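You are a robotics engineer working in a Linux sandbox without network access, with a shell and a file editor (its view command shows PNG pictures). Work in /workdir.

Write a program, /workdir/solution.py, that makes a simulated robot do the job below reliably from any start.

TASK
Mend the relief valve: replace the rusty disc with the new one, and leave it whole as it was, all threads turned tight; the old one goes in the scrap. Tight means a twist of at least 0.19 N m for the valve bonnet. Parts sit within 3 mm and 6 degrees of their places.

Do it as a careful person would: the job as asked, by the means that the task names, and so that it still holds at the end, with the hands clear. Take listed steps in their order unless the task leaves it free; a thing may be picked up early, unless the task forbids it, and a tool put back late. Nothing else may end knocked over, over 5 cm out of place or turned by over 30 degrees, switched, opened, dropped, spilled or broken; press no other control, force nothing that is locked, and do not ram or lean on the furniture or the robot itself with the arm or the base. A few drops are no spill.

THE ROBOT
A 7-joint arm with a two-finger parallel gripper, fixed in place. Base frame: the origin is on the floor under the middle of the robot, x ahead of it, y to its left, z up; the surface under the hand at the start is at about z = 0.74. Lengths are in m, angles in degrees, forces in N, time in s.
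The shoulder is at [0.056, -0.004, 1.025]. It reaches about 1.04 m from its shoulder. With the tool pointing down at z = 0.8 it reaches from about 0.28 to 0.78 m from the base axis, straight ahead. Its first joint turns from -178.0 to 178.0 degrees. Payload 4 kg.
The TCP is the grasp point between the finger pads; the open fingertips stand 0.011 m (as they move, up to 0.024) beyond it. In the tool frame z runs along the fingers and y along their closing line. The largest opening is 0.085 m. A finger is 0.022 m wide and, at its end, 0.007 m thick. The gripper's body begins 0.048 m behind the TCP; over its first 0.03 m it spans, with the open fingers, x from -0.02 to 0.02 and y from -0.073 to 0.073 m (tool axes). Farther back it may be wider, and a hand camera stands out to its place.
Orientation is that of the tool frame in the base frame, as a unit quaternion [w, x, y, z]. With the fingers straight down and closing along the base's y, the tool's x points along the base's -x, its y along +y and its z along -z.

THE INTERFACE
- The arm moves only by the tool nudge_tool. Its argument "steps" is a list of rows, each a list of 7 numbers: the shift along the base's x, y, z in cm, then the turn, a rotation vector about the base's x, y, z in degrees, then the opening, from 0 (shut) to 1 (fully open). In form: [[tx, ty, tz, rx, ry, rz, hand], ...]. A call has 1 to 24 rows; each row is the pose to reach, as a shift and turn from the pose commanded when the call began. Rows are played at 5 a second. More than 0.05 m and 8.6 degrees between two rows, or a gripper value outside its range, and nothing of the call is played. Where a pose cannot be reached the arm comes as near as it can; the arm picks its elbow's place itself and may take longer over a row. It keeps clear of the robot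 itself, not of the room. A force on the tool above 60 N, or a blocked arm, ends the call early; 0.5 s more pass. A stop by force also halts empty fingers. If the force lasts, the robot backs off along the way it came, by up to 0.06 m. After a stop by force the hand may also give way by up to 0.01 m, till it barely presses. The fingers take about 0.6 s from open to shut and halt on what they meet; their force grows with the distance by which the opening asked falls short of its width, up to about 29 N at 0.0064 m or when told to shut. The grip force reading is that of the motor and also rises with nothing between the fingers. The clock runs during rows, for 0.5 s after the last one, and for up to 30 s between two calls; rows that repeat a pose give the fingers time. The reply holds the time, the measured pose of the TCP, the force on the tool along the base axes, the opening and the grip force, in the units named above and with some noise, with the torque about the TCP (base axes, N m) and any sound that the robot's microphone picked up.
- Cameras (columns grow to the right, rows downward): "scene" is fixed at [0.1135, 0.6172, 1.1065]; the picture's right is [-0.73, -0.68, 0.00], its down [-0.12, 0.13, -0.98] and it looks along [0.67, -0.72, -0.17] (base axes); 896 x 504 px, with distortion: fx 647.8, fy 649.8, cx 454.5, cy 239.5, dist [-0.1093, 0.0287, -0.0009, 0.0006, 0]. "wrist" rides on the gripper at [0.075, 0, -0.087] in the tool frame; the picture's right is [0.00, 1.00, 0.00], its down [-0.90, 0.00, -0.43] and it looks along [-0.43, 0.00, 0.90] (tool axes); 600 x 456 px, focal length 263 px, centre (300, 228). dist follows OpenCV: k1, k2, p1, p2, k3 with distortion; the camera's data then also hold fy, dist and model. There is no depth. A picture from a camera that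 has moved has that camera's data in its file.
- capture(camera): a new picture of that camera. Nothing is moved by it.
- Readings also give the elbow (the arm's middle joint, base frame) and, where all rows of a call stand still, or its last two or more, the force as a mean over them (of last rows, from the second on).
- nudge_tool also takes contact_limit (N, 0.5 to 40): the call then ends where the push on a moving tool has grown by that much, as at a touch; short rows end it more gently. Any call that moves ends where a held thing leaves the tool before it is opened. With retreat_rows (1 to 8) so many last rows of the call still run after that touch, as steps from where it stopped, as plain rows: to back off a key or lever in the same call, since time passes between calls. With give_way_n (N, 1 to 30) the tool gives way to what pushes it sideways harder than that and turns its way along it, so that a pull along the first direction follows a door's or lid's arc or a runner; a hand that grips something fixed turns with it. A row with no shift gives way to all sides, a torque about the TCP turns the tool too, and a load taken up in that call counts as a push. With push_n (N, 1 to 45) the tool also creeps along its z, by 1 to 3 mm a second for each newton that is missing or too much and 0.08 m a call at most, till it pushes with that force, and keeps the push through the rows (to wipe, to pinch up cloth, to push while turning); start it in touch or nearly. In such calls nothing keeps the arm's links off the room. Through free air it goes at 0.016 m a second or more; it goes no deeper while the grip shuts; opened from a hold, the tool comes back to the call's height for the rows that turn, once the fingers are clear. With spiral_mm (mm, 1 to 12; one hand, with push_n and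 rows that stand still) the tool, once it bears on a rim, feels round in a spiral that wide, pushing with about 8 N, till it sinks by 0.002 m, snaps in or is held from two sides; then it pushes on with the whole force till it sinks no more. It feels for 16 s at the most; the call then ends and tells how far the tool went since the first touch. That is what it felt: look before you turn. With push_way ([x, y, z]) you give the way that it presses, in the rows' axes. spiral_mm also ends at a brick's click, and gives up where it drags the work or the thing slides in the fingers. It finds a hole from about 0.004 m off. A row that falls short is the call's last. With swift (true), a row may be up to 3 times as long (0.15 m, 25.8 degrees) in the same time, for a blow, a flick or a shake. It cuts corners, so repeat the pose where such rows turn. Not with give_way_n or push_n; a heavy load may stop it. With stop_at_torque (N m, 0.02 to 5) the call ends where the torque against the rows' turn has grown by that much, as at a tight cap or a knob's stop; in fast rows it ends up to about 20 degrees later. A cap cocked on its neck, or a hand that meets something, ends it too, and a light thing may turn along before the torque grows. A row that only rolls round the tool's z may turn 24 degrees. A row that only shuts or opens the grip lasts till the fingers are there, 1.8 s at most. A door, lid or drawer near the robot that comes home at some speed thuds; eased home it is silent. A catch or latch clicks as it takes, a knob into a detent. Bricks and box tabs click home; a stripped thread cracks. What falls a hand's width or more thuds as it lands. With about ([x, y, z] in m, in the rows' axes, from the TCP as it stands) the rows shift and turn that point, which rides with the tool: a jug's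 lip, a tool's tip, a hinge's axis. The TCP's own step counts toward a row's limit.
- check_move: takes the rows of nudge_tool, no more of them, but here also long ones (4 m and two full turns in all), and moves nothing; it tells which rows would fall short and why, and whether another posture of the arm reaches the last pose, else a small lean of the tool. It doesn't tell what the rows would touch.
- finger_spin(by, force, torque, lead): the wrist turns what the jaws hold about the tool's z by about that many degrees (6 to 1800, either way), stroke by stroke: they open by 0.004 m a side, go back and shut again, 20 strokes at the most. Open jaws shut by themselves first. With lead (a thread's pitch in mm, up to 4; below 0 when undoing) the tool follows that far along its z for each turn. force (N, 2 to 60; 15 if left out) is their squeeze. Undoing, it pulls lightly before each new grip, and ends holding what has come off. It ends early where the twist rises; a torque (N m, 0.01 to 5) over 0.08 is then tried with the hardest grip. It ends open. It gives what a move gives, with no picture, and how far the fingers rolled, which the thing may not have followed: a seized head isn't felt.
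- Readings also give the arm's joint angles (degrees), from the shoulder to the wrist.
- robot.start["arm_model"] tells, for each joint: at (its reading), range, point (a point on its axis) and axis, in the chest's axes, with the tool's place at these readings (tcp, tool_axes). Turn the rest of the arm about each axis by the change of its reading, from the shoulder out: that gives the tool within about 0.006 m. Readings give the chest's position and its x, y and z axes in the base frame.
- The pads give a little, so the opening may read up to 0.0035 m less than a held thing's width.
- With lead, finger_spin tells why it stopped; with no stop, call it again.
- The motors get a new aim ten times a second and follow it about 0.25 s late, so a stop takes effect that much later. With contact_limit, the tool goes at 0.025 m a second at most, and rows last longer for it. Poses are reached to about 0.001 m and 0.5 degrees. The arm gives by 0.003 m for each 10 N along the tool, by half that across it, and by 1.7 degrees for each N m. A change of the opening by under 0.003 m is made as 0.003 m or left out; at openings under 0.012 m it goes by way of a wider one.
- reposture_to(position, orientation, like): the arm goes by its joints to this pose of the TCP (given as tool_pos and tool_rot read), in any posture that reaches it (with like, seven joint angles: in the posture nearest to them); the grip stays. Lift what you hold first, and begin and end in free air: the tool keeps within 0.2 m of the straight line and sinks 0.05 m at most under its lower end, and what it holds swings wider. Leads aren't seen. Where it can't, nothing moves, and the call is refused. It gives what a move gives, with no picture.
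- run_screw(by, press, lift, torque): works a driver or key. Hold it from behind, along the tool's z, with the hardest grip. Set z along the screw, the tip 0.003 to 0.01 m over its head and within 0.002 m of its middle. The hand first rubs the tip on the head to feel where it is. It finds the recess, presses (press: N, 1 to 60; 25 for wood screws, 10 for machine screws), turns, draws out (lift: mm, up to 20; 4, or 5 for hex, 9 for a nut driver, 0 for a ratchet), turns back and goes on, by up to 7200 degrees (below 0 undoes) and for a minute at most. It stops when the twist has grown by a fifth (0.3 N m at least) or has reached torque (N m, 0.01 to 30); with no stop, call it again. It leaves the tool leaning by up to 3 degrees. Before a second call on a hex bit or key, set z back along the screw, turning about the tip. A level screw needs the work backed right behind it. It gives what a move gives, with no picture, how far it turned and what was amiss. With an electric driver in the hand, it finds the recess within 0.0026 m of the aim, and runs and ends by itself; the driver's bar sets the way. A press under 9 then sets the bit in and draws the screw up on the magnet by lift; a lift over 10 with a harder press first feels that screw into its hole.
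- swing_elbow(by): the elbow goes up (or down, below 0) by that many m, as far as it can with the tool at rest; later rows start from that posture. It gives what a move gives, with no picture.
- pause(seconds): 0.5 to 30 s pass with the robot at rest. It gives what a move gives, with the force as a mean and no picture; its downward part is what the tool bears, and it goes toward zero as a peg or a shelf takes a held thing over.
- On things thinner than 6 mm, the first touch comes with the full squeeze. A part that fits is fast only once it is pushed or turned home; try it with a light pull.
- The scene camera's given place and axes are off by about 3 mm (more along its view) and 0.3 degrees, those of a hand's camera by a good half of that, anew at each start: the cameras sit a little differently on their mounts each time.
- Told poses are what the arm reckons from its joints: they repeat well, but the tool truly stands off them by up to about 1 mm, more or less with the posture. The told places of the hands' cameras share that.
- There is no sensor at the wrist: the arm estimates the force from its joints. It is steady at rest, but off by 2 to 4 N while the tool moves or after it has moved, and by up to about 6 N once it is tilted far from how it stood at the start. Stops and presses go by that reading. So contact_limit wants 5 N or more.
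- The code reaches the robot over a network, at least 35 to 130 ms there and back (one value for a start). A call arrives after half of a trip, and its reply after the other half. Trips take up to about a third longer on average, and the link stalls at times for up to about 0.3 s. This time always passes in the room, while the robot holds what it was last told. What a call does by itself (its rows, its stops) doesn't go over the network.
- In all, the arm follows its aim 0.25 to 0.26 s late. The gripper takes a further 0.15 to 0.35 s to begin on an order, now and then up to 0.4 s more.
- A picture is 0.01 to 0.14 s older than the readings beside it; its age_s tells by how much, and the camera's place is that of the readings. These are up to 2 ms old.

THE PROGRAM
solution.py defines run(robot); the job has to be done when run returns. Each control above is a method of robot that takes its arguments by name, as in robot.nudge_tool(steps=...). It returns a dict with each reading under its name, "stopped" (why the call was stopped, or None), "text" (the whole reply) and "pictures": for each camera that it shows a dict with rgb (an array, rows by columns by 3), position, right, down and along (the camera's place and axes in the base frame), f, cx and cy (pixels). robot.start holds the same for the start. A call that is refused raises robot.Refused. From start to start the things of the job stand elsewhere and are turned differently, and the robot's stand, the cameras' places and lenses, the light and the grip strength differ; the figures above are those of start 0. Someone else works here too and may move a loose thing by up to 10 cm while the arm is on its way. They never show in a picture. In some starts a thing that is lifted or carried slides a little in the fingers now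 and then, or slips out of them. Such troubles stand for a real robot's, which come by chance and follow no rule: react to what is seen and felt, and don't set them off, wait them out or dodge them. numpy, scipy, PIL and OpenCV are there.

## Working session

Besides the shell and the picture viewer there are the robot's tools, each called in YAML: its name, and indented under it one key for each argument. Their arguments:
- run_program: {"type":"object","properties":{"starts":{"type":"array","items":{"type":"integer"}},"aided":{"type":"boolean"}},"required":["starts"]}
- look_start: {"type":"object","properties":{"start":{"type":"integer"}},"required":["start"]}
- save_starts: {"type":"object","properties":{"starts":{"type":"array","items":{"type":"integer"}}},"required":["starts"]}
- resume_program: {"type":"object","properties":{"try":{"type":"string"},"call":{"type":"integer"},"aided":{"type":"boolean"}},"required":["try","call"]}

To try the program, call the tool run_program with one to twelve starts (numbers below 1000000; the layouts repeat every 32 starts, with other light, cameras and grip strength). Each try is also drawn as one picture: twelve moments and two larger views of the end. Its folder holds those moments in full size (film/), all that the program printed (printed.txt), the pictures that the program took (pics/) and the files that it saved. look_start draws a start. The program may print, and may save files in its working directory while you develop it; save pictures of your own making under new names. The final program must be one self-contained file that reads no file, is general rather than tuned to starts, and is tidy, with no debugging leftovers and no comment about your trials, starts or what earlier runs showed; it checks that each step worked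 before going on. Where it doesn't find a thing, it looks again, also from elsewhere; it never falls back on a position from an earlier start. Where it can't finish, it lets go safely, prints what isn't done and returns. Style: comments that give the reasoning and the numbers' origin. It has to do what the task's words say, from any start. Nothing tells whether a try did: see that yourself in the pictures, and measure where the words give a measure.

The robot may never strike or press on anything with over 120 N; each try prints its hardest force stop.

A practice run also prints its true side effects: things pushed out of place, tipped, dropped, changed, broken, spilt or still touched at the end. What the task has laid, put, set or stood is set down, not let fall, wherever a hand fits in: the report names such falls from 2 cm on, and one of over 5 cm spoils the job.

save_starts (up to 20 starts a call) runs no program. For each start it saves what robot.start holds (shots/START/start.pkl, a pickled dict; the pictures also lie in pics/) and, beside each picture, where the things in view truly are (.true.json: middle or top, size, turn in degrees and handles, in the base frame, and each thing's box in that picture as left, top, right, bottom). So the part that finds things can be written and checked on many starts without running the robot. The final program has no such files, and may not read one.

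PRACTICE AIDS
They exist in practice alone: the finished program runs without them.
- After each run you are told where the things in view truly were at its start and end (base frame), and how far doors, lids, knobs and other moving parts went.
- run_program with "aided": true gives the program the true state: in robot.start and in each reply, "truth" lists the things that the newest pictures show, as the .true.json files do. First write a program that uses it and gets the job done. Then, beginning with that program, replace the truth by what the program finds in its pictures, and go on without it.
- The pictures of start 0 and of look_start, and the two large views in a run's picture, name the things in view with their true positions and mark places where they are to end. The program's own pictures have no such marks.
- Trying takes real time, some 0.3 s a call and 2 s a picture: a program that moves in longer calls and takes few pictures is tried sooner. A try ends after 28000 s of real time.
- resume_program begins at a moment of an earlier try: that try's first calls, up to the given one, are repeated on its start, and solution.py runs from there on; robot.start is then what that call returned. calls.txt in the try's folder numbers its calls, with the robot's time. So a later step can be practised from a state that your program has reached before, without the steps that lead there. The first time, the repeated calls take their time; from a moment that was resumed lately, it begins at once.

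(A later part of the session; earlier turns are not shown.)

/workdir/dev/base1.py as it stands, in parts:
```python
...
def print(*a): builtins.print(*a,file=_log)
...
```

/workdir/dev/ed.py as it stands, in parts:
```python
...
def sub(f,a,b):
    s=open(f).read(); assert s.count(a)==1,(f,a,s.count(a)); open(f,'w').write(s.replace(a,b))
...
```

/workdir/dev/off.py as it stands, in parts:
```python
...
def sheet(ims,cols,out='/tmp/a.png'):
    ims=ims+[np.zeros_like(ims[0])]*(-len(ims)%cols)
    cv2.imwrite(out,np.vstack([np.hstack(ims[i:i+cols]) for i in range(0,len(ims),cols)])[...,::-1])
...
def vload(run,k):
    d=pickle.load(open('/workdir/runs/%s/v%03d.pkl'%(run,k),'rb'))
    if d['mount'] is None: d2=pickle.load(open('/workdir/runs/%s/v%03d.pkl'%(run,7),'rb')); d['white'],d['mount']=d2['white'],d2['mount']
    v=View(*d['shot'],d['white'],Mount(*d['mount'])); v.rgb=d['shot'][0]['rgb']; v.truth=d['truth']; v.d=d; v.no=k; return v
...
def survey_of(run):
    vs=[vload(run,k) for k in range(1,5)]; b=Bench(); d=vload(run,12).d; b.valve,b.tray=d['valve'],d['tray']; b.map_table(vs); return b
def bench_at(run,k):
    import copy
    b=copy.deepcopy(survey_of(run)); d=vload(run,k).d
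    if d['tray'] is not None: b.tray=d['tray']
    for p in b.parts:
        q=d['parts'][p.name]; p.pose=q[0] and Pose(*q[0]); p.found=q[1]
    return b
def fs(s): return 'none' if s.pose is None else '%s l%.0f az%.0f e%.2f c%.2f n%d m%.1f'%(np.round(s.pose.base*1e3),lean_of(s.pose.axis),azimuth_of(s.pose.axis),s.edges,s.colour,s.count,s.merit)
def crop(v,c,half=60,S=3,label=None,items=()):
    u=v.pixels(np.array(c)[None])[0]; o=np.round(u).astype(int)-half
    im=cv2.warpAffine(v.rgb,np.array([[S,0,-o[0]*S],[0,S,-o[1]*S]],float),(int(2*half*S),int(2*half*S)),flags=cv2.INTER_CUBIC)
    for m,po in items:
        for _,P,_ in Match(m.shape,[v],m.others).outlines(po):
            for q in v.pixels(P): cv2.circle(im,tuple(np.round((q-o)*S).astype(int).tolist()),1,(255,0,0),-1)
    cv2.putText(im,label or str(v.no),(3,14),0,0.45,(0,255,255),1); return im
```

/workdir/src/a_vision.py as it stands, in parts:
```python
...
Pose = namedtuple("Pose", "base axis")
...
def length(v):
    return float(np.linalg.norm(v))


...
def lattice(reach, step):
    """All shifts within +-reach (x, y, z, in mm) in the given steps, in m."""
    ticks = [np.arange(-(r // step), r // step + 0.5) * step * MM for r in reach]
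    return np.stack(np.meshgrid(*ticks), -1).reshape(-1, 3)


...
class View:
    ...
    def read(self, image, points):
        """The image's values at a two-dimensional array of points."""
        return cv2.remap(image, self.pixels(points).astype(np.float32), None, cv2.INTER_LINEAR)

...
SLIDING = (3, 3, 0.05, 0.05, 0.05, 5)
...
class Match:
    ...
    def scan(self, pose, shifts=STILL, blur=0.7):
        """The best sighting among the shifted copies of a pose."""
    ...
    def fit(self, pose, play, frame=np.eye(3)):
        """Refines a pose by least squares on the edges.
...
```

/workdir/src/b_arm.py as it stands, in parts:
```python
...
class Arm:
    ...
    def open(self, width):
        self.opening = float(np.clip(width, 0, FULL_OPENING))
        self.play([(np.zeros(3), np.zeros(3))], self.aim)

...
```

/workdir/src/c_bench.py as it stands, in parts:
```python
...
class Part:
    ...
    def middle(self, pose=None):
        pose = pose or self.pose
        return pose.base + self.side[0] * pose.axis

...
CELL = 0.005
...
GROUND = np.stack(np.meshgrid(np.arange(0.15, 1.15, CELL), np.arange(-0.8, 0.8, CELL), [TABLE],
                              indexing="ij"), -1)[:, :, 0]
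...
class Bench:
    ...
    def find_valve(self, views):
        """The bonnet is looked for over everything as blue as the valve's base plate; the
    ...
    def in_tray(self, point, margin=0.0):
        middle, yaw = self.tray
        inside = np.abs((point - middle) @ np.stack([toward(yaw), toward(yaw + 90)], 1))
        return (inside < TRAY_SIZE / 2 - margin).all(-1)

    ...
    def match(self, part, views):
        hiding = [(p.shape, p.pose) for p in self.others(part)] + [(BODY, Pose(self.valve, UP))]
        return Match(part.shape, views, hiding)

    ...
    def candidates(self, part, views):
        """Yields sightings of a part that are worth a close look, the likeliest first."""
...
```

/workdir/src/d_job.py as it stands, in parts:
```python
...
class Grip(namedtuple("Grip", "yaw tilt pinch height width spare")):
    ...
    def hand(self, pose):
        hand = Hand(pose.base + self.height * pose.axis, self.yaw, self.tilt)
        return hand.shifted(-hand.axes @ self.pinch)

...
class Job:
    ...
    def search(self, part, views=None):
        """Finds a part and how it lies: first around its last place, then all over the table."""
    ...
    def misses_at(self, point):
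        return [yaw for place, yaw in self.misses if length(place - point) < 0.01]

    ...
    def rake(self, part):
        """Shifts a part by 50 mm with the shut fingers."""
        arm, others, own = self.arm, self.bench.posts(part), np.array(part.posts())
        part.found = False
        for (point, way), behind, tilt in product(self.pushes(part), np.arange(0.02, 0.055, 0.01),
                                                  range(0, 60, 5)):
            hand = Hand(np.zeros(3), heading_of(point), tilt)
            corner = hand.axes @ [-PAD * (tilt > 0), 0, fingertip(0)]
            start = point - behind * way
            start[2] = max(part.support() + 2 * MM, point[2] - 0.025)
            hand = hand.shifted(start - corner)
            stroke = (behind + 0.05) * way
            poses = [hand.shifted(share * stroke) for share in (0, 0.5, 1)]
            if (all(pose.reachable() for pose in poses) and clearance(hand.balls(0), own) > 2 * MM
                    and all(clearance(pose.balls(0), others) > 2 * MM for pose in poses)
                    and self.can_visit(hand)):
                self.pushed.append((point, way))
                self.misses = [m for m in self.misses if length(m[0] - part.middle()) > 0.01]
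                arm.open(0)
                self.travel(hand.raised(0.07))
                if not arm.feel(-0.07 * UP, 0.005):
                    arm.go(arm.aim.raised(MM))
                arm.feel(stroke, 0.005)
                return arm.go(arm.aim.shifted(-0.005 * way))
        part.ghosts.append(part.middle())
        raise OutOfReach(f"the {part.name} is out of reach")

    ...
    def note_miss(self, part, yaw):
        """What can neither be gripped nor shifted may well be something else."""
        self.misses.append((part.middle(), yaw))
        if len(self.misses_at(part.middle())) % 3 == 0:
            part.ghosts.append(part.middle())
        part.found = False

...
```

```bash
cd /workdir && cat dev/harness.py dev/drops.py dev/off.py dev/build.sh dev/ed.py dev/lg.sh dev/ev.sh dev/vs.py; cat /tmp/t13.py /tmp/t9.py
```

```text
# ===================== DEV HARNESS (not part of the final program) =====================
import pickle as _pk, time as _time, traceback as _tb, builtins as _bi
np.set_printoptions(precision=4, suppress=True, linewidth=250)
_log = open('log.txt', 'w', buffering=1)
_S = dict(depth=0, clock=0.0, n=0, job=None, events=[], truth={})
def _L(*a): _bi.print('%6.1f' % _S['clock'], '  ' * _S['depth'], *a, file=_log)
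def _fmt(x):
    if isinstance(x, Part): return x.name
    if isinstance(x, Sighting): return 'S(%s e%.2f c%.2f n%d m%.1f)' % (_fmt(x.pose), x.edges, x.colour, x.count, x.merit)
    if isinstance(x, Pose): return 'P(%s lean %.1f az %.0f)' % (np.round(x.base, 4), lean_of(x.axis), azimuth_of(x.axis))
    if isinstance(x, Hand): return 'H(%s %.0f %.1f)' % (np.round(x.tcp, 4), x.yaw, x.tilt)
    if isinstance(x, Grip): return 'G(yaw %.0f tilt %.0f pinch %s spare %.0f)' % (x.yaw, x.tilt, np.round(x.pinch * 1e3, 1), x.spare * 1e3)
    if isinstance(x, View): return 'v%d' % getattr(x, 'no', -1)
    if isinstance(x, (list, tuple)): return '[' + ', '.join(_fmt(y) for y in x[:6]) + ']'
    if isinstance(x, float): return '%.4f' % x
    return str(x)
def _trace(cls, name, quiet=False):
    f = getattr(cls, name)
    def g(self, *a, **k):
        if not quiet: _L('>', name, *[_fmt(x) for x in a])
        _S['depth'] += 1; t0 = _time.process_time()
        try: r = f(self, *a, **k)
        except (Upset, GiveUp) as e:
            if not hasattr(e, 'told'):
                e.told = True; _L('!!', type(e).__name__, name, e); _S['events'].append('%.0f %s' % (_S['clock'], str(e)[:48]))
            raise
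        finally: _S['depth'] -= 1
        if quiet or r is not None: _L('<', name, *([_fmt(x) for x in a] if quiet else []), '=', _fmt(r), 'cpu %.1f' % (_time.process_time() - t0))
        return r
    setattr(cls, name, g)
for _n in 'rake survey search approach pick check_hold lift_clear set_down set_aside scrap insert recover transfer unscrew screw_on stroke comes_up withdraw travel look_at unwind sits_at'.split(): _trace(Job, _n)
for _n in 'can_visit plan_set_aside let_go'.split(): _trace(Job, _n, True)
for _n in 'find_valve find_tray identify'.split(): _trace(Bench, _n, True)
_fit = Match.fit
def _fit2(self, pose, play, *a):
    r = _fit(self, pose, play, *a)
    if play is SLIDING or play is RISING: _L('fit', _fmt(self.views), _fmt(r), 'moved', np.round((r.pose.base - pose.base) * 1e3, 1) if r.pose else None)
    return r
Match.fit = _fit2
_vinit = View.__init__
def _vinit2(self, picture, *a): _vinit(self, picture, *a); self.no = picture.get('no', -1)
View.__init__ = _vinit2
_shoot = Arm.shoot
def _shoot2(self):
    r = _shoot(self); _S['n'] += 1; r[0]['no'] = _S['n']; job = _S['job']; b = job.bench
    _pk.dump(dict(shot=({k: v for k, v in r[0].items()}, *r[1:]), white=job.white, mount=job.mount and tuple(job.mount), truth=_S.get('last_truth'),
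                  valve=b.valve, tray=b.tray, parts={p.name: (p.pose and tuple(p.pose), p.found) for p in b.parts},
                  hold=job.hold and (job.hold.part.name, tuple(job.hold.pose), tuple(job.hold.grip))), open('v%03d.pkl' % _S['n'], 'wb'))
    _L('view', _S['n'], r[1], 'w %.4f' % r[3])
    return r
Arm.shoot = _shoot2
_play = Arm.play
def _play2(self, rows, end, **o):
    before = self.aim.tcp; r = _play(self, rows, end, **o)
    _bi.print('%.1f' % _S['clock'], len(rows), int(r), int('contact_limit' in o), *np.round((self.aim.tcp - before) * 1e3, 1), *np.round((self.tcp - self.aim.tcp) * 1e3, 1), file=_err)
    return r
Arm.play = _play2
_cands = Bench.candidates
def _cands2(self, part, views):
    t0 = _time.process_time()
    for s in _cands(self, part, views): _L('candidate', _fmt(s), 'cpu %.1f' % (_time.process_time() - t0)); yield s; t0 = _time.process_time()
    _L('no more candidates cpu %.1f' % (_time.process_time() - t0))
Bench.candidates = _cands2
_err = open('err.txt', 'w', buffering=1)
_jinit = Job.__init__
def _jinit2(self, robot): _jinit(self, robot); _S['job'] = self
Job.__init__ = _jinit2
_STD = ('clock', 'tool_pos', 'tool_rot', 'contact_force', 'moment', 'grip_width', 'grip_force', 'joint angles', 'elbow', 'chest position', 'chest axes', "joints allow a turn about the tool's z of", 'mean force')
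class _Proxy:
    def __init__(s, r): s._r = r; s.start = r.start; s.Refused = r.Refused
    def __getattr__(s, n):
        def call(**k):
            r = getattr(s._r, n)(**k)
            if 'truth' in r and n == 'capture':
                _S['last_truth'] = r['truth']
                for t in r['truth']:
                    key = t['name'] + str(t.get('tilt', 0) > 90); new = (t.get('centre') or t.get('top'), t.get('tilt'))
                    if _S['truth'].get(key) != new: _L('   truth', t['name'], *new)
                    _S['truth'][key] = new
            if 'tool_pos' in r:
                _S['clock'] = r['clock']
                extra = [x[:150] for x in r['text'].split('\n') if x.split(':')[0] not in _STD]
                if n != 'pause' or extra:
                    _L('.', n[:5], len(k.get('steps', ())), 'G' if 'contact_limit' in k else '', r['tool_pos'], 'F', r['contact_force'], 'Mz', r['moment'][2], 'w', r['grip_width'], 'J', [round(j) for j in r['joint angles']], *extra)
            return r
        return call
_mend = Job.mend
def _mend2(self):
    try: _mend(self)
    except Exception as e:
        if not isinstance(e, (Upset, GiveUp)): _L(_tb.format_exc()); _bi.print('CRASH', _tb.format_exc()[-600:])
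        raise
Job.mend = _mend2
_run = run
def run(robot):
    try: _run(_Proxy(robot))
    except Exception: _L(_tb.format_exc()); _bi.print('CRASH', _tb.format_exc()[-400:])
    _bi.print('t=%.0f views=%d' % (_S['clock'], _S['n']), '; '.join(_S['events'][:28]).replace('the ', '').replace('stopped in row', 'SLIP').replace(': held thing left tool', ''))


# ===================== DEV ONLY: the fingers open at random while carrying, to exercise the recovery =====================
_play3 = Arm.play
def _play4(self, rows, end, **o):
    job = _S['job']
    if 'rng' not in _S: _S['rng'] = np.random.default_rng(int(abs(self.tcp).sum() * 1e5) + SEED); _S['drops'] = 0
    rng = _S['rng']; way = length(rows[-1][0])
    if job.hold and self.gripping and len(rows) >= 3 and way > 0.02 and _S['drops'] < MAXDROPS and rng.random() < (0.3 if o else 1) * RATE.get(job.hold.part.name, RATE['']):
        _S['drops'] += 1; k = int(rng.integers(0, len(rows))); steps = self.steps(rows[:k + 3])
        for r in steps[k:]: r[6] = (self.width + 0.007) / FULL_OPENING
        steps += [steps[-1]] * max(0, k + 3 - len(steps))
        self.read(self.robot.nudge_tool(steps=steps[:24])); self.resync(); self.wait(0.6)
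        _L('DROP', job.hold.part.name, self.tcp); self.opening = self.width
        raise Upset('DROP ' + job.hold.part.name)
    return _play3(self, rows, end, **o)
Arm.play = _play4
_choose = Job.choose
def _choose2(self, part, offers):
    if RAKE and not self.bench.in_valve(part) and lean_of(part.pose.axis) > 30 and part.name not in _S.setdefault('raked', set()):
        _S['raked'].add(part.name); self.arm.raise_elbow(); self.rake(part); raise Upset('RAKED ' + part.name)
    return _choose(self, part, offers)
Job.choose = _choose2
# offline helpers: views of run 008 through the real program's classes
import sys,pickle,functools,glob,re,time,json
sys.path.insert(0,'/workdir/dev')
import vis0
exec(''.join(open('/workdir/src/'+f).read() for f in ('a_vision.py','b_arm.py','c_bench.py','d_job.py')))
np.set_printoptions(precision=2,suppress=True,linewidth=220)
STARTS=vis0.STARTS; caps=vis0.caps
def raw(f):
    run,name=f.rsplit('/',1); n=int(run.split('start')[1])
    d=pickle.load(open(f,'rb')); w,p=vis0.states(run)[int(name[4:7])-1]; pic=d['pictures']['wrist']
    dp,dR=vis0.err_of(n); A=Rotation.from_matrix([pic['right'],pic['down'],pic['along']]).as_matrix()
    tool=dR.T@A.T@vis0.NOM[1]; tcp=pic['position']-dp-tool@vis0.NOM[0]
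    return pic,tcp,tool,w,d.get('truth'),n
@functools.lru_cache(None)
def setup(n):
    R=[raw(f) for f in caps(n,'')[:4]]; white=table_colour([r[0]['rgb'] for r in R])
    vs=[View(*r[:4],white,NOMINAL_MOUNT) for r in R]
    return white,calibrate(vs)
def load(f):
    r=raw(f); v=View(*r[:4],*setup(r[5])); v.rgb=r[0]['rgb']; v.truth=r[4]; v.name=f.split('/')[-1][4:-10]; v.n=r[5]; return v
def draw(v,items,S=3,half=70,label='',others=()):
    uvs=[v.pixels(P) for sh,po in items for _,P,_ in Match(sh,[v],others).outlines(po)]
    allu=np.vstack(uvs) if uvs else np.zeros((0,2))
    c=np.round((allu.min(0)+allu.max(0))/2).astype(int) if len(allu) else np.array([300,228]); o=c-half
    im=cv2.warpAffine(v.rgb,np.array([[S,0,-o[0]*S],[0,S,-o[1]*S]],float),(int(2*half*S),int(2*half*S)),flags=cv2.INTER_CUBIC)
    for u in allu: cv2.circle(im,tuple(np.round((u-o)*S).astype(int).tolist()),1,(255,0,0),-1)
    cv2.putText(im,label,(3,14),0,0.45,(0,255,255),1); return im
def sheet(ims,cols,out='/tmp/a.png'):
    ims=ims+[np.zeros_like(ims[0])]*(-len(ims)%cols)
    cv2.imwrite(out,np.vstack([np.hstack(ims[i:i+cols]) for i in range(0,len(ims),cols)])[...,::-1])
SH=dict(upper=UPPER_PLATE,lower=LOWER_PLATE,guide=GUIDE,spring=SPRING,new=NEW_DISC,old=RUSTY_DISC,bonnet=BONNET)
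TN=dict(upper='spring plate',lower='spring plate',guide='spindle guide',spring='valve spring',new='new disc',old='rusty disc',bonnet='valve bonnet')
SEAT=dict(upper=0.870,spring=0.837,lower=0.828,guide=0.800,old=0.784,new=0.784,bonnet=0.802)
def trueV(n):
    for f in caps(n,'')[:5]:
        for k in raw(f)[4]:
            if k['name']=='valve bonnet': return np.array(k['centre'][:2])
def vload(run,k):
    d=pickle.load(open('/workdir/runs/%s/v%03d.pkl'%(run,k),'rb'))
    if d['mount'] is None: d2=pickle.load(open('/workdir/runs/%s/v%03d.pkl'%(run,7),'rb')); d['white'],d['mount']=d2['white'],d2['mount']
    v=View(*d['shot'],d['white'],Mount(*d['mount'])); v.rgb=d['shot'][0]['rgb']; v.truth=d['truth']; v.d=d; v.no=k; return v
@functools.lru_cache(None)
def survey_of(run):
    vs=[vload(run,k) for k in range(1,5)]; b=Bench(); d=vload(run,12).d; b.valve,b.tray=d['valve'],d['tray']; b.map_table(vs); return b
def bench_at(run,k):
    import copy
    b=copy.deepcopy(survey_of(run)); d=vload(run,k).d
    if d['tray'] is not None: b.tray=d['tray']
    for p in b.parts:
        q=d['parts'][p.name]; p.pose=q[0] and Pose(*q[0]); p.found=q[1]
    return b
def fs(s): return 'none' if s.pose is None else '%s l%.0f az%.0f e%.2f c%.2f n%d m%.1f'%(np.round(s.pose.base*1e3),lean_of(s.pose.axis),azimuth_of(s.pose.axis),s.edges,s.colour,s.count,s.merit)
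def crop(v,c,half=60,S=3,label=None,items=()):
    u=v.pixels(np.array(c)[None])[0]; o=np.round(u).astype(int)-half
    im=cv2.warpAffine(v.rgb,np.array([[S,0,-o[0]*S],[0,S,-o[1]*S]],float),(int(2*half*S),int(2*half*S)),flags=cv2.INTER_CUBIC)
    for m,po in items:
        for _,P,_ in Match(m.shape,[v],m.others).outlines(po):
            for q in v.pixels(P): cv2.circle(im,tuple(np.round((q-o)*S).astype(int).tolist()),1,(255,0,0),-1)
    cv2.putText(im,label or str(v.no),(3,14),0,0.45,(0,255,255),1); return im
#!/bin/bash
# build.sh [extra files...] : solution.py = program (+ dev extras)
cd /workdir && cat src/a_vision.py src/b_arm.py src/c_bench.py src/d_job.py "$@" > solution.py && python3 -m py_compile solution.py && wc -l solution.py
A,B,C,D=['/workdir/src/'+x for x in ('a_vision.py','b_arm.py','c_bench.py','d_job.py')]
def sub(f,a,b):
    s=open(f).read(); assert s.count(a)==1,(f,a,s.count(a)); open(f,'w').write(s.replace(a,b))
def between(f,a,z,b):
    """replace from the start of a up to the start of z"""
    s=open(f).read(); assert s.count(a)==1,(f,a,s.count(a)); i=s.index(a); j=s.index(z,i+1); open(f,'w').write(s[:i]+b+s[j:])
#!/bin/bash
# lg.sh run from to : compact log between two clock times
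awk -v a=$2 -v b=$3 '$1+0>=a && $1+0<=b' /workdir/runs/$1/log.txt | grep -v "nudge 2  " | grep -vE "truth (scrap|relief)" | sed -E 's/ J \[[^]]*\]//; s/ Mz [-0-9.]+//; s/ cpu [0-9.]+//; s/ +/ /g; s/the force on the tool changed.*/TOUCH/; s/(left the tool);.*/\1/' | cut -c1-${4:-170}
#!/bin/bash
# ev.sh run from to [part]: only the decisions
/workdir/dev/lg.sh $1 $2 $3 ${5:-150} | grep -E "!!|DROP|> (transfer|search|pick|unwind|insert|scrap|rake|drag)|identify|plan_set|truth ${4:-NONE}|< check_hold = False" | sed -E 's/\[v[0-9]+, v([0-9]+)\] P\([^)]*\)/v\1/'
# vs.py run k1 k2 ... : sheet of logged views, with the believed hold drawn in
exec(open('/workdir/dev/off.py').read())
run=sys.argv[1]; ims=[]; B={p.name:p for p in Bench().parts}
for k in map(int,sys.argv[2:]):
    v=vload(run,k); im=v.rgb.copy(); h=v.d['hold']
    if h:
        po=Pose(v.tcp+v.tool@h[1][0],v.tool@h[1][1])
        for _,P,_ in Match(B[h[0]].shape,[v]).outlines(po):
            for u in v.pixels(P): im[int(round(u[1])),int(round(u[0]))]=(255,0,0)
    cv2.putText(im,str(k),(5,20),0,0.7,(0,255,255),2); ims.append(im)
sheet(ims,min(3,len(ims)))
exec(open('/workdir/dev/off.py').read())
TNM={'spring':'valve spring','upper spring plate':'spring plate','lower spring plate':'spring plate','bonnet':'valve bonnet'}
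for run in sys.argv[2:]:
    txt=open('runs/%s/log.txt'%run).read(); n=0
    for m in re.finditer(r'< identify (.*?) \[v(\d+), v(\d+)\] P\(\[([^\]]*)\] lean ([\d.]+) az ([-\d]+)\) = (.*) cpu',txt):
        name,k1,k2=m.group(1),int(m.group(2)),int(m.group(3)); g=np.array(list(map(float,m.group(4).split())))
        if k1<10: continue
        n+=1
        if n>int(sys.argv[1]): break
        b=bench_at(run,k1); vs=[vload(run,k) for k in (k1,k2)]; p=[p for p in b.parts if p.name==name][0]
        t0=time.process_time(); po=b.identify(p,vs,Pose(g,toward(float(m.group(6)),float(m.group(5))))); dt=time.process_time()-t0
        T=[t for v in vs for t in v.truth if t['name']==TNM.get(name,name)]
        T=[t for t in T if not any(length(o.pose.base+o.shape.height/2*o.pose.axis-t['centre'])<0.006 for o in b.others(p))]
        c=(po.base+p.shape.height/2*po.axis) if po else g
        t=min(T,key=lambda t:length(c-t['centre'])) if T else None
        print(run,name[:12],k1,'was',m.group(7)[:4],'now', po and 'lean %.0f'%lean_of(po.axis), t and 'err %.1f tilt %s'%(1e3*length(c-t['centre']),t['tilt']),'%.1fs'%dt,flush=True)
exec(open('/workdir/dev/off.py').read())
TNM={'spring':'valve spring','upper spring plate':'spring plate','lower spring plate':'spring plate','bonnet':'valve bonnet'}
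for run in sys.argv[1:]:
    L=open('runs/%s/log.txt'%run).read().split('\n'); cases=[]; name=None
    for l in L:
        m=re.search(r'> search (.*)',l)
        if m: name=m.group(1).split(' [')[0] if '[' not in m.group(1) else None
        m=re.search(r'< look_at = \[v(\d+), v(\d+)\]',l)
        if m and name: cases.append((name,int(m.group(1)),int(m.group(2)))); name=None
    for name,k1,k2 in cases[:6]:
        vs=[vload(run,k) for k in (k1,k2)]; b=bench_at(run,k1); p=[p for p in b.parts if p.name==name][0]
        T=[t for v in vs for t in v.truth if t['name']==TNM.get(name,name)]
        T=[t for t in T if not any(length(o.pose.base+o.shape.height/2*o.pose.axis-t['centre'])<0.006 for o in b.others(p))]
        t0=time.time(); out=[]
        for s in b.candidates(p,vs):
            err=min([length(s.pose.base+p.shape.height/2*s.pose.axis-t['centre']) for t in T]+[1])
            out.append('%.0f(e%.2f)'%(err*1e3,s.edges))
            if err<0.014: break
            p.ghosts.append(p.middle(s.pose))
        print(run,name,k1,T and (T[0]['centre'],T[0]['tilt']),out,'%.1fs'%(time.time()-t0),flush=True)
```

```bash
cd /workdir && cat > /tmp/e.py <<'EOF'
exec(open('/workdir/dev/ed.py').read())
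sub(D,'''                self.misses = [m for m in self.misses if length(m[0] - part.middle()) > 0.01]
''','''                self.note_miss(part, hand.yaw)
''')
sub(D,'''        """What can neither be gripped nor shifted may well be something else."""
        self.misses.append((part.middle(), yaw))
        if len(self.misses_at(part.middle())) % 3 == 0:''','''        """What is still there after four grips and two pushes may well be something else."""
        self.misses.append((part.middle(), yaw))
        if len(self.misses_at(part.middle())) % 6 == 0:''')
EOF
python3 /tmp/e.py; ls runs | tr '\n' ' '; cat > /tmp/t16.py <<'EOF'
exec(open('/workdir/dev/off.py').read())
import os
seen=set()
for run in sorted(os.listdir('runs'),reverse=True):
    if not os.path.exists('runs/%s/v012.pkl'%run): continue
    n=int(run.split('start')[1])
    if n%32 in seen: continue
    seen.add(n%32)
    try: b=survey_of(run)
    except Exception as e: print(run,'ERR',e); continue
    d=vload(run,12).d; new=Pose(*d['parts']['new disc'][0])
    tr=b.in_tray(GROUND)
    R=np.linalg.norm((GROUND-b.valve)[...,:2],axis=2); Rn=np.linalg.norm((GROUND-new.base)[...,:2],axis=2)
    print(run,'tray %.2f valve %.2f pad %.2f'%(b.table[tr].mean(),b.table[R<0.06].mean(),b.table[Rn<0.04].mean()),'area %.2f'%(b.table.sum()*CELL**2),flush=True)
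EOF
python3 /tmp/t16.py
```

```text
003_start3 004_start3 005_start3 006_start11 006_start3 007_start0 007_start1 007_start19 007_start2 007_start4 007_start9 008_start0 008_start1 008_start10 008_start12 008_start19 008_start2 008_start4 008_start5 008_start6 008_start7 008_start8 008_start9 009_start0 009_start2 010_start2 011_start2 012_start1 012_start12 012_start19 012_start3 012_start5 012_start7 012_start8 012_start9 013_start0 014_start12 014_start13 014_start14 014_start15 014_start16 014_start5 015_start13 015_start17 015_start18 015_start20 015_start21 015_start22 016_start17 016_start22 016_start23 016_start24 016_start25 016_start26 017_start22 017_start25 017_start27 017_start28 017_start29 017_start30 017_start30 tray 1.00 valve 1.00 pad 1.00 area 0.85
017_start29 tray 1.00 valve 1.00 pad 1.00 area 0.90
017_start28 tray 1.00 valve 1.00 pad 1.00 area 0.86
017_start27 tray 1.00 valve 1.00 pad 1.00 area 0.92
017_start25 tray 1.00 valve 1.00 pad 1.00 area 0.93
017_start22 tray 1.00 valve 1.00 pad 1.00 area 0.90
016_start26 tray 1.00 valve 1.00 pad 1.00 area 0.86
016_start24 tray 1.00 valve 1.00 pad 1.00 area 0.89
016_start23 tray 1.00 valve 1.00 pad 1.00 area 0.87
016_start17 tray 1.00 valve 1.00 pad 1.00 area 0.86
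015_start21 tray 1.00 valve 1.00 pad 1.00 area 0.91
015_start20 tray 1.00 valve 1.00 pad 1.00 area 0.92
015_start18 tray 1.00 valve 1.00 pad 1.00 area 0.87
015_start13 tray 1.00 valve 1.00 pad 1.00 area 0.89
014_start5 tray 1.00 valve 1.00 pad 1.00 area 0.90
014_start16 tray 1.00 valve 1.00 pad 1.00 area 0.89
014_start15 tray 1.00 valve 1.00 pad 1.00 area 0.84
014_start14 tray 1.00 valve 1.00 pad 1.00 area 0.90
014_start12 tray 1.00 valve 1.00 pad 1.00 area 0.88
012_start9 tray 1.00 valve 1.00 pad 1.00 area 0.89
012_start8 tray 1.00 valve 1.00 pad 1.00 area 0.84
012_start7 tray 1.00 valve 1.00 pad 1.00 area 0.88
012_start3 tray 1.00 valve 1.00 pad 1.00 area 0.90
012_start19 tray 1.00 valve 1.00 pad 1.00 area 0.82
012_start1 tray 1.00 valve 1.00 pad 1.00 area 0.91
009_start2 tray 1.00 valve 1.00 pad 1.00 area 0.82
009_start0 tray 1.00 valve 1.00 pad 1.00 area 0.88
```

```bash
cd /workdir && (timeout 550 python3 /tmp/t13.py 14 017_start22 017_start25 017_start27 > /tmp/o1.txt 2>&1 & timeout 550 python3 /tmp/t13.py 14 017_start28 017_start29 017_start30 > /tmp/o2.txt 2>&1; wait); cat /tmp/o1.txt /tmp/o2.txt
```

```text
017_start22 spindle guid 40 was P([  now lean 0 None 3.3s
017_start22 rusty disc 46 was P([0 now lean 0 None 7.2s
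017_start22 rusty disc 51 was P([0 now lean 0 None 6.9s
017_start22 rusty disc 58 was None now None None 2.8s
017_start22 rusty disc 60 was None now lean 48 None 8.9s
017_start22 rusty disc 64 was P([0 now lean 49 None 7.1s
017_start22 rusty disc 69 was P([0 now lean 49 None 7.2s
017_start22 rusty disc 75 was P([0 now lean 48 None 7.2s
017_start22 rusty disc 81 was None now None None 8.5s
017_start22 rusty disc 85 was P([0 now None None 2.9s
017_start22 rusty disc 91 was None now lean 51 None 8.5s
017_start22 rusty disc 95 was None now None None 3.8s
017_start22 rusty disc 97 was None now None None 7.8s
017_start22 rusty disc 101 was None now None None 2.7s
017_start25 spindle guid 39 was P([0 now lean 0 None 2.8s
017_start25 spindle guid 60 was P([0 now lean 0 None 2.8s
017_start25 spindle guid 67 was P([0 now lean 0 None 2.9s
017_start25 lower spring 80 was P([0 now lean 180 None 1.4s
017_start25 lower spring 84 was P([0 now lean 180 None 1.1s
017_start25 lower spring 93 was P([0 now lean 90 None 1.1s
017_start25 lower spring 103 was P([0 now lean 90 None 1.1s
017_start25 lower spring 120 was P([0 now lean 0 None 1.1s
017_start25 lower spring 127 was None now None None 0.8s
017_start25 lower spring 129 was None now None None 1.0s
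017_start25 lower spring 131 was P([0 now None None 0.8s
017_start25 lower spring 136 was None now None None 0.8s
017_start25 lower spring 138 was None now None None 1.1s
017_start25 lower spring 140 was P([0 now lean 0 None 1.2s
017_start27 bonnet 16 was P([  now lean 0 err 1.2 tilt 0 6.2s
017_start27 spring 29 was P([0 now lean 0 None 1.6s
017_start27 spring 80 was P([  now lean 0 err 0.7 tilt 0 1.1s
017_start27 spring 87 was P([0 now lean 90 None 1.3s
017_start27 spring 91 was P([  now lean 90 err 3.7 tilt 90 1.2s
017_start27 spring 102 was P([0 now lean 90 err 1.8 tilt 90 1.2s
017_start27 spring 114 was P([  now lean 0 err 1.3 tilt 180 1.2s
017_start27 upper spring 127 was None now None None 1.1s
017_start27 upper spring 129 was P([0 now lean 0 None 1.3s
017_start27 bonnet 148 was P([  now lean 88 err 1.4 tilt 88 6.0s
017_start27 bonnet 152 was P([  now lean 87 err 1.3 tilt 87 6.0s
017_start27 bonnet 162 was P([  now lean 95 err 0.7 tilt 95 6.4s
017_start27 bonnet 169 was P([  now lean 95 err 1.0 tilt 95 6.5s
017_start27 bonnet 176 was P([  now lean 95 err 0.9 tilt 95 6.5s
017_start28 spring 28 was P([0 now lean 0 err 1.2 tilt 0 1.2s
017_start28 lower spring 35 was P([0 now None None 0.9s
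017_start28 lower spring 39 was P([0 now None None 0.9s
017_start28 lower spring 44 was P([0 now None None 0.9s
017_start28 lower spring 49 was P([0 now None None 0.9s
017_start28 lower spring 53 was None now lean 90 None 1.2s
017_start28 lower spring 55 was None now None None 0.9s
017_start28 lower spring 57 was None now None None 0.8s
017_start28 lower spring 59 was None now None None 1.1s
017_start28 lower spring 61 was None now None None 1.0s
017_start28 lower spring 63 was None now None None 1.4s
017_start28 lower spring 67 was None now None None 1.3s
017_start28 lower spring 69 was None now None None 1.4s
017_start28 lower spring 71 was None now None None 0.8s
017_start29 new disc 57 was None now None err 77.6 tilt 140 3.8s
017_start29 new disc 63 was None now None err 79.7 tilt 140 3.9s
017_start29 new disc 65 was None now None err 56.0 tilt 140 3.7s
017_start29 new disc 69 was None now None err 57.5 tilt 140 4.0s
017_start29 new disc 81 was None now None err 70.5 tilt 140 3.6s
017_start29 new disc 87 was None now None err 77.5 tilt 140 3.9s
017_start29 new disc 89 was None now None err 56.5 tilt 140 3.8s
017_start29 new disc 93 was None now None err 823.1 tilt 140 3.5s
017_start29 new disc 95 was None now None err 59.9 tilt 140 4.1s
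017_start29 new disc 99 was None now None err 73.7 tilt 140 3.8s
017_start30 bonnet 15 was P([0 now lean 95 err 0.6 tilt 95 6.3s
017_start30 bonnet 19 was P([0 now lean 94 err 0.5 tilt 95 6.4s
017_start30 bonnet 26 was P([0 now lean 95 err 0.5 tilt 95 6.5s
017_start30 bonnet 33 was P([0 now lean 94 err 1.0 tilt 95 6.8s
017_start30 spring 57 was P([  now lean 0 err 0.6 tilt 0 1.1s
017_start30 lower spring 64 was P([0 now None None 0.9s
017_start30 lower spring 68 was P([0 now lean 94 None 0.9s
017_start30 lower spring 73 was P([0 now lean 91 None 0.9s
017_start30 lower spring 77 was P([0 now lean 95 None 0.9s
017_start30 lower spring 82 was None now lean 90 None 0.9s
017_start30 lower spring 84 was P([0 now lean 0 None 1.5s
017_start30 spring 129 was P([0 now lean 90 err 1.9 tilt 90 1.0s
017_start30 spring 133 was P([0 now lean 90 err 0.8 tilt 90 1.0s
017_start30 spring 142 was P([  now lean 90 err 0.1 tilt 90 1.1s
```

```bash
cd /workdir && cat > /tmp/t17.py <<'EOF'
exec(open('/workdir/dev/off.py').read())
import os
E=[]
for run in sorted(os.listdir('runs'),reverse=True):
    if not os.path.exists('runs/%s/v012.pkl'%run) or run<'012': continue
    txt=open('runs/%s/log.txt'%run).read()
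    i=txt.index('> unscrew'); j=txt.index('> stroke',i)
    ks=[int(x) for x in re.findall(r' view (\d+) ',txt[i:j])]
    old=re.findall(r'fit \[v(\d+)\] S\(P\(\[([^\]]*)\]',txt[i:j])
    vs=[vload(run,k) for k in range(1,5)]; b=bench_at(run,ks[0])
    T=[t for v in vs+[vload(run,k) for k in ks] for t in v.truth if t['name']=='valve bonnet']
    if not T: continue
    t=np.array(T[0]['centre'])
    V=b.find_valve(vs)
    pose=b.bonnet.pose; out=[]
    for k,reach in zip(ks,(12,8)):
        m=b.match(b.bonnet,[vload(run,k)]); s=m.fit(m.scan(pose,lattice((reach,reach,0),0.6)).pose,SLIDING); pose=s.pose; out.append('e%.2f c%.2f'%(s.edges,s.colour))
    o=np.array(list(map(float,old[-1][1].split())))
    E.append(np.r_[(pose.base-t)[:2],(o-t)[:2]]*1e3)
    print(run,'survey',(V-t)[:2]*1e3,'close',E[-1][:2],'old',E[-1][2:],out,flush=True)
E=np.array(E); print(E.mean(0),E.std(0))
EOF
timeout 560 python3 /tmp/t17.py
```

```text
017_start30 survey [-0.07 -0.1 ] close [-0.63 -0.37] old [-0.6 -0.4] ['e0.64 c0.87', 'e0.62 c0.87']
017_start29 survey [-0.95 -0.68] close [-0.61 -0.66] old [-0.5 -0.7] ['e0.62 c0.92', 'e0.62 c0.89']
017_start28 survey [-1.4  -1.18] close [-1.18 -0.79] old [-1.1 -0.8] ['e0.64 c0.91', 'e0.66 c0.86']
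017_start27 survey [-0.77  0.55] close [-0.56  0.89] old [-0.5  0.9] ['e0.63 c0.93', 'e0.60 c0.90']
017_start25 survey [ 0.02 -0.19] close [-0.55 -0.5 ] old [-0.5 -0.5] ['e0.59 c0.92', 'e0.56 c0.88']
017_start22 survey [-0.48  0.2 ] close [-0.5  0.1] old [-0.4  0.1] ['e0.63 c0.91', 'e0.60 c0.88']
016_start26 survey [0.13 0.71] close [-0.62  0.1 ] old [-0.6  0.1] ['e0.66 c0.89', 'e0.65 c0.85']
016_start25 survey [ 0.05 -0.45] close [-0.38 -0.33] old [-0.3 -0.3] ['e0.58 c0.91', 'e0.56 c0.88']
016_start24 survey [-1.   -0.19] close [-0.71  0.03] old [-0.6  0. ] ['e0.63 c0.91', 'e0.63 c0.90']
016_start23 survey [ 0.82 -0.66] close [-0.32  0.02] old [-0.3  0. ] ['e0.66 c0.88', 'e0.66 c0.87']
016_start22 survey [-0.36  0.19] close [-0.29  0.04] old [-0.2  0. ] ['e0.63 c0.92', 'e0.60 c0.88']
016_start17 survey [-0.77 -0.99] close [-0.37 -1.29] old [-0.3 -1.3] ['e0.66 c0.90', 'e0.64 c0.87']
015_start22 survey [-0.24  0.2 ] close [-0.36 -0.13] old [-0.3 -0.1] ['e0.64 c0.92', 'e0.60 c0.88']
015_start21 survey [0.18 0.29] close [-0.51  0.76] old [-0.6  0.8] ['e0.62 c0.92', 'e0.59 c0.89']
015_start20 survey [ 0.44 -0.04] close [-0.47 -0.03] old [-0.5  0. ] ['e0.62 c0.89', 'e0.58 c0.88']
015_start18 survey [ 0.57 -0.67] close [ 0.02 -1.3 ] old [ 0.  -1.3] ['e0.60 c0.89', 'e0.58 c0.87']
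015_start17 survey [-0.61 -1.13] close [-0.78 -1.27] old [-0.8 -1.3] ['e0.63 c0.89', 'e0.62 c0.87']
015_start13 survey [0.7  0.46] close [ 0.33 -0.28] old [ 0.4 -0.3] ['e0.60 c0.91', 'e0.57 c0.89']
014_start5 survey [ 0.72 -0.71] close [-0.51 -0.54] old [-0.5 -0.5] ['e0.59 c0.89', 'e0.58 c0.88']
014_start16 survey [-0.56 -0.47] close [-0.77 -0.57] old [-0.7 -0.6] ['e0.60 c0.91', 'e0.60 c0.88']
014_start15 survey [-1.19 -0.05] close [-1.01  0.03] old [-0.9  0. ] ['e0.67 c0.88', 'e0.67 c0.85']
014_start14 survey [-0.39  0.58] close [-0.65  0.37] old [-0.6  0.3] ['e0.61 c0.90', 'e0.60 c0.88']
014_start13 survey [1.07 0.  ] close [ 0.24 -0.01] old [0.3 0. ] ['e0.62 c0.90', 'e0.56 c0.90']
014_start12 survey [ 0.54 -0.33] close [-0.55 -0.23] old [-0.6 -0.3] ['e0.63 c0.89', 'e0.60 c0.88']
012_start9 survey [1.2 0.2] close [-0.53  0.04] old [-0.6  0. ] ['e0.62 c0.92', 'e0.57 c0.89']
012_start8 survey [-0.27 -0.67] close [-0.35 -0.61] old [-0.3 -0.6] ['e0.63 c0.91', 'e0.63 c0.87']
012_start7 survey [1.14 0.1 ] close [-0.18 -0.4 ] old [-0.2 -0.4] ['e0.61 c0.91', 'e0.61 c0.87']
012_start5 survey [ 0.6 -0.5] close [-0.46 -0.59] old [-0.5 -0.6] ['e0.60 c0.90', 'e0.58 c0.87']
012_start3 survey [ 0.18 -1.19] close [-1.15  0.08] old [-1.3  0. ] ['e0.56 c0.91', 'e0.46 c0.88']
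012_start19 survey [-0.32  0.3 ] close [-0.98 -0.09] old [-1.  -0.1] ['e0.65 c0.90', 'e0.63 c0.85']
012_start12 survey [ 0.54 -0.32] close [-0.21 -0.38] old [-0.2 -0.4] ['e0.63 c0.89', 'e0.61 c0.88']
012_start1 survey [ 1.86 -0.04] close [ 0.19 -0.26] old [ 0.2 -0.2] ['e0.59 c0.90', 'e0.53 c0.93']
[-0.48 -0.26 -0.46 -0.27] [0.35 0.49 0.36 0.5 ]
```

```bash
cd /workdir && cat > /tmp/t18.py <<'EOF'
exec(open('/workdir/dev/off.py').read())
def cands(run,name,k1,k2):
    vs=[vload(run,k) for k in (k1,k2)]; b=bench_at(run,k1); p=[p for p in b.parts if p.name==name][0]
    print(run,name,k1,[(t['centre'],t['tilt']) for v in vs for t in v.truth if t['name']==name][:1])
    t0=time.process_time()
    for s in b.candidates(p,vs):
        print('   ',fs(s),'centre',np.round((s.pose.base+p.shape.height/2*s.pose.axis)*1e3),'%.1fs'%(time.process_time()-t0),flush=True); t0=time.process_time()
        p.ghosts.append(p.middle(s.pose))
    print('    end %.1fs'%(time.process_time()-t0))
a=sys.argv
cands(a[1],a[2],int(a[3]),int(a[4]))
EOF
dev/ev.sh 017_start29 0 600 | tail -22; (python3 /tmp/t18.py 017_start29 "new disc" 51 52 > /tmp/o1.txt & python3 /tmp/t18.py 017_start29 "new disc" 53 54 > /tmp/o2.txt; wait); cat /tmp/o1.txt /tmp/o2.txt; dev/ev.sh 017_start28 0 500 | tail -30
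```

```text
 214.6 < plan_set_aside = H([0.6498 0.2399 0.7648] 22 0.3)
 227.5 > transfer spindle guide table
 227.5 > pick spindle guide G(yaw 9 tilt 0 pinch [ 0. 0. 20.2] spare 22)
 246.7 < plan_set_aside = H([0.4699 0.0901 0.7819] 12 0.2)
 259.8 > transfer rusty disc tray
 259.8 > pick rusty disc G(yaw 9 tilt 0 pinch [0. 0. 6.2] spare 22)
 276.6 > scrap
 298.4 > transfer new disc valve
 298.4 > pick new disc G(yaw 3 tilt 5 pinch [0. 0. 7.1] spare 22)
 315.9 > insert
 324.6 DROP new disc [0.6793 0.1001 0.89 ]
 324.6 !! Upset insert DROP new disc
 324.6 > recover DROP new disc
 328.5 > search new disc
 374.7 < identify new disc v58 = None
 408.2 < identify new disc v64 = None
 420.1 < identify new disc v66 = None
 445.1 < identify new disc v70 = None
 514.3 < identify new disc v82 = None
 547.2 < identify new disc v88 = None
 558.3 < identify new disc v90 = None
 582.5 < identify new disc v94 = None
017_start29 new disc 51 [([0.632, 0.079, 0.781], 140)]
    [662.  92. 822.] l143 az-152 e0.41 c0.75 n158 m1.9 centre [635.  78. 781.] 36.9s
    [659.  94. 825.] l155 az-85 e0.42 c0.67 n130 m1.7 centre [661.  72. 778.] 0.0s
    end 0.0s
017_start29 new disc 53 [([0.632, 0.079, 0.781], 140)]
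    [664.  92. 824.] l144 az-154 e0.41 c0.75 n156 m1.9 centre [636.  79. 783.] 35.5s
    end 0.0s
 243.9 !! Upset lift_clear DROP lower spring plate
 243.9 > recover DROP lower spring plate
 247.8 > search lower spring plate
 266.2 < identify lower spring plate v36 = P([0.5108 0.0809 0.7558] lean 90.0 az 56)
 266.2 > transfer lower spring plate table
 266.2 > rake lower spring plate
 282.9 !! Upset transfer RAKED lower spring plate
 286.9 > search lower spring plate
 306.5 < identify lower spring plate v40 = P([0.516 0.1049 0.7749] lean 90.0 az -161)
 306.5 > transfer lower spring plate table
 308.9 > pick lower spring plate G(yaw 19 tilt 6 pinch [0. 0. 9.9] spare 22)
 315.2 !! Upset approach the lower spring plate is not where it was
 319.3 > search lower spring plate
 336.2 < identify lower spring plate v45 = P([0.5159 0.1054 0.774 ] lean 90.0 az -162)
 336.2 > transfer lower spring plate table
 336.2 > pick lower spring plate G(yaw 18 tilt 6 pinch [0. 0. 9.9] spare 22)
 343.8 !! Upset approach the lower spring plate is not where it was
 347.7 > search lower spring plate
 367.0 < identify lower spring plate v50 = P([0.5139 0.1057 0.7704] lean 90.0 az -166)
 367.0 > transfer lower spring plate table
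 367.0 > rake lower spring plate
 385.2 !! OutOfReach rake a pose is out of reach
 389.1 > unwind
 397.7 > search lower spring plate
 416.9 < identify lower spring plate v54 = None
 428.6 < identify lower spring plate v56 = None
 440.1 < identify lower spring plate v58 = None
 457.1 < identify lower spring plate v60 = None
 470.7 < identify lower spring plate v62 = None
 481.1 < identify lower spring plate v64 = None
```

```bash
cd /workdir && dev/ev.sh 017_start28 0 900 "spring plate" | sed -n 1,200p | grep -vE "plan_set" | awk '$1>235' | head -50; cat > /tmp/t19.py <<'EOF'
exec(open('/workdir/dev/off.py').read())
run='017_start28'; ims=[]
for k in (35,36,39,40,53,54):
    v=vload(run,k); ims.append(crop(v,[0.513,0.095,0.755],70,3))
run='017_start30'
txt=open('runs/%s/log.txt'%run).read()
for k in (65,69,78):
    m=re.search(r'< identify lower spring plate \[v\d+, v%d\] P\(\[([^\]]*)\]'%k,txt); g=list(map(float,m.group(1).split()))
    ims.append(crop(vload(run,k),g,70,3))
sheet(ims,3)
EOF
python3 /tmp/t19.py
```

```text
 238.9 truth spring plate [0.68, 0.149, 0.835] 0
 243.9 DROP lower spring plate [0.6799 0.1487 0.9207]
 243.9 !! Upset lift_clear DROP lower spring plate
 243.9 > recover DROP lower spring plate
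 247.8 > search lower spring plate
 252.6 truth spring plate [0.68, 0.15, 0.835] 0
 266.2 < identify lower spring plate v36 = P([0.5108 0.0809 0.7558] lean 90.0 az 56)
 266.2 > transfer lower spring plate table
 266.2 > rake lower spring plate
 282.9 !! Upset transfer RAKED lower spring plate
 286.9 > search lower spring plate
 306.5 < identify lower spring plate v40 = P([0.516 0.1049 0.7749] lean 90.0 az -161)
 306.5 > transfer lower spring plate table
 308.9 > pick lower spring plate G(yaw 19 tilt 6 pinch [0. 0. 9.9] spare 22)
 315.2 !! Upset approach the lower spring plate is not where it was
 319.3 > search lower spring plate
 336.2 < identify lower spring plate v45 = P([0.5159 0.1054 0.774 ] lean 90.0 az -162)
 336.2 > transfer lower spring plate table
 336.2 > pick lower spring plate G(yaw 18 tilt 6 pinch [0. 0. 9.9] spare 22)
 343.8 !! Upset approach the lower spring plate is not where it was
 347.7 > search lower spring plate
 367.0 < identify lower spring plate v50 = P([0.5139 0.1057 0.7704] lean 90.0 az -166)
 367.0 > transfer lower spring plate table
 367.0 > rake lower spring plate
 385.2 !! OutOfReach rake a pose is out of reach
 389.1 > unwind
 397.7 > search lower spring plate
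 416.9 < identify lower spring plate v54 = None
 428.6 < identify lower spring plate v56 = None
 440.1 < identify lower spring plate v58 = None
 457.1 < identify lower spring plate v60 = None
 470.7 < identify lower spring plate v62 = None
 481.1 < identify lower spring plate v64 = None
 500.1 < identify lower spring plate v68 = None
 510.9 < identify lower spring plate v70 = None
 510.9 < identify lower spring plate [] P([0.2488 0.0138 0.74 ] lean 0.0 az 0) = None
 522.9 < identify lower spring plate v72 = None
 536.2 < identify lower spring plate v74 = None
 555.9 < identify lower spring plate v78 = None
 566.9 < identify lower spring plate v80 = None
 575.6 < identify lower spring plate v82 = P([0.6774 0.1483 0.8273] lean 6.7 az 28)
 575.6 > search bonnet
 592.4 < identify bonnet v86 = P([0.5748 0.128 0.74 ] lean 0.0 az 30)
 592.4 > transfer lower spring plate table
 599.1 > pick lower spring plate G(yaw 28 tilt 0 pinch [ 0. 0. 19.6] spare 22)
 615.3 truth spring plate [0.68, 0.149, 0.835] 0
 620.0 truth spring plate [0.68, 0.149, 0.906] 0
 625.9 truth spring plate [0.552, 0.0, 0.788] 6
 634.4 truth spring plate [0.553, 0.0, 0.747] 0
 634.4 > transfer spindle guide table
```

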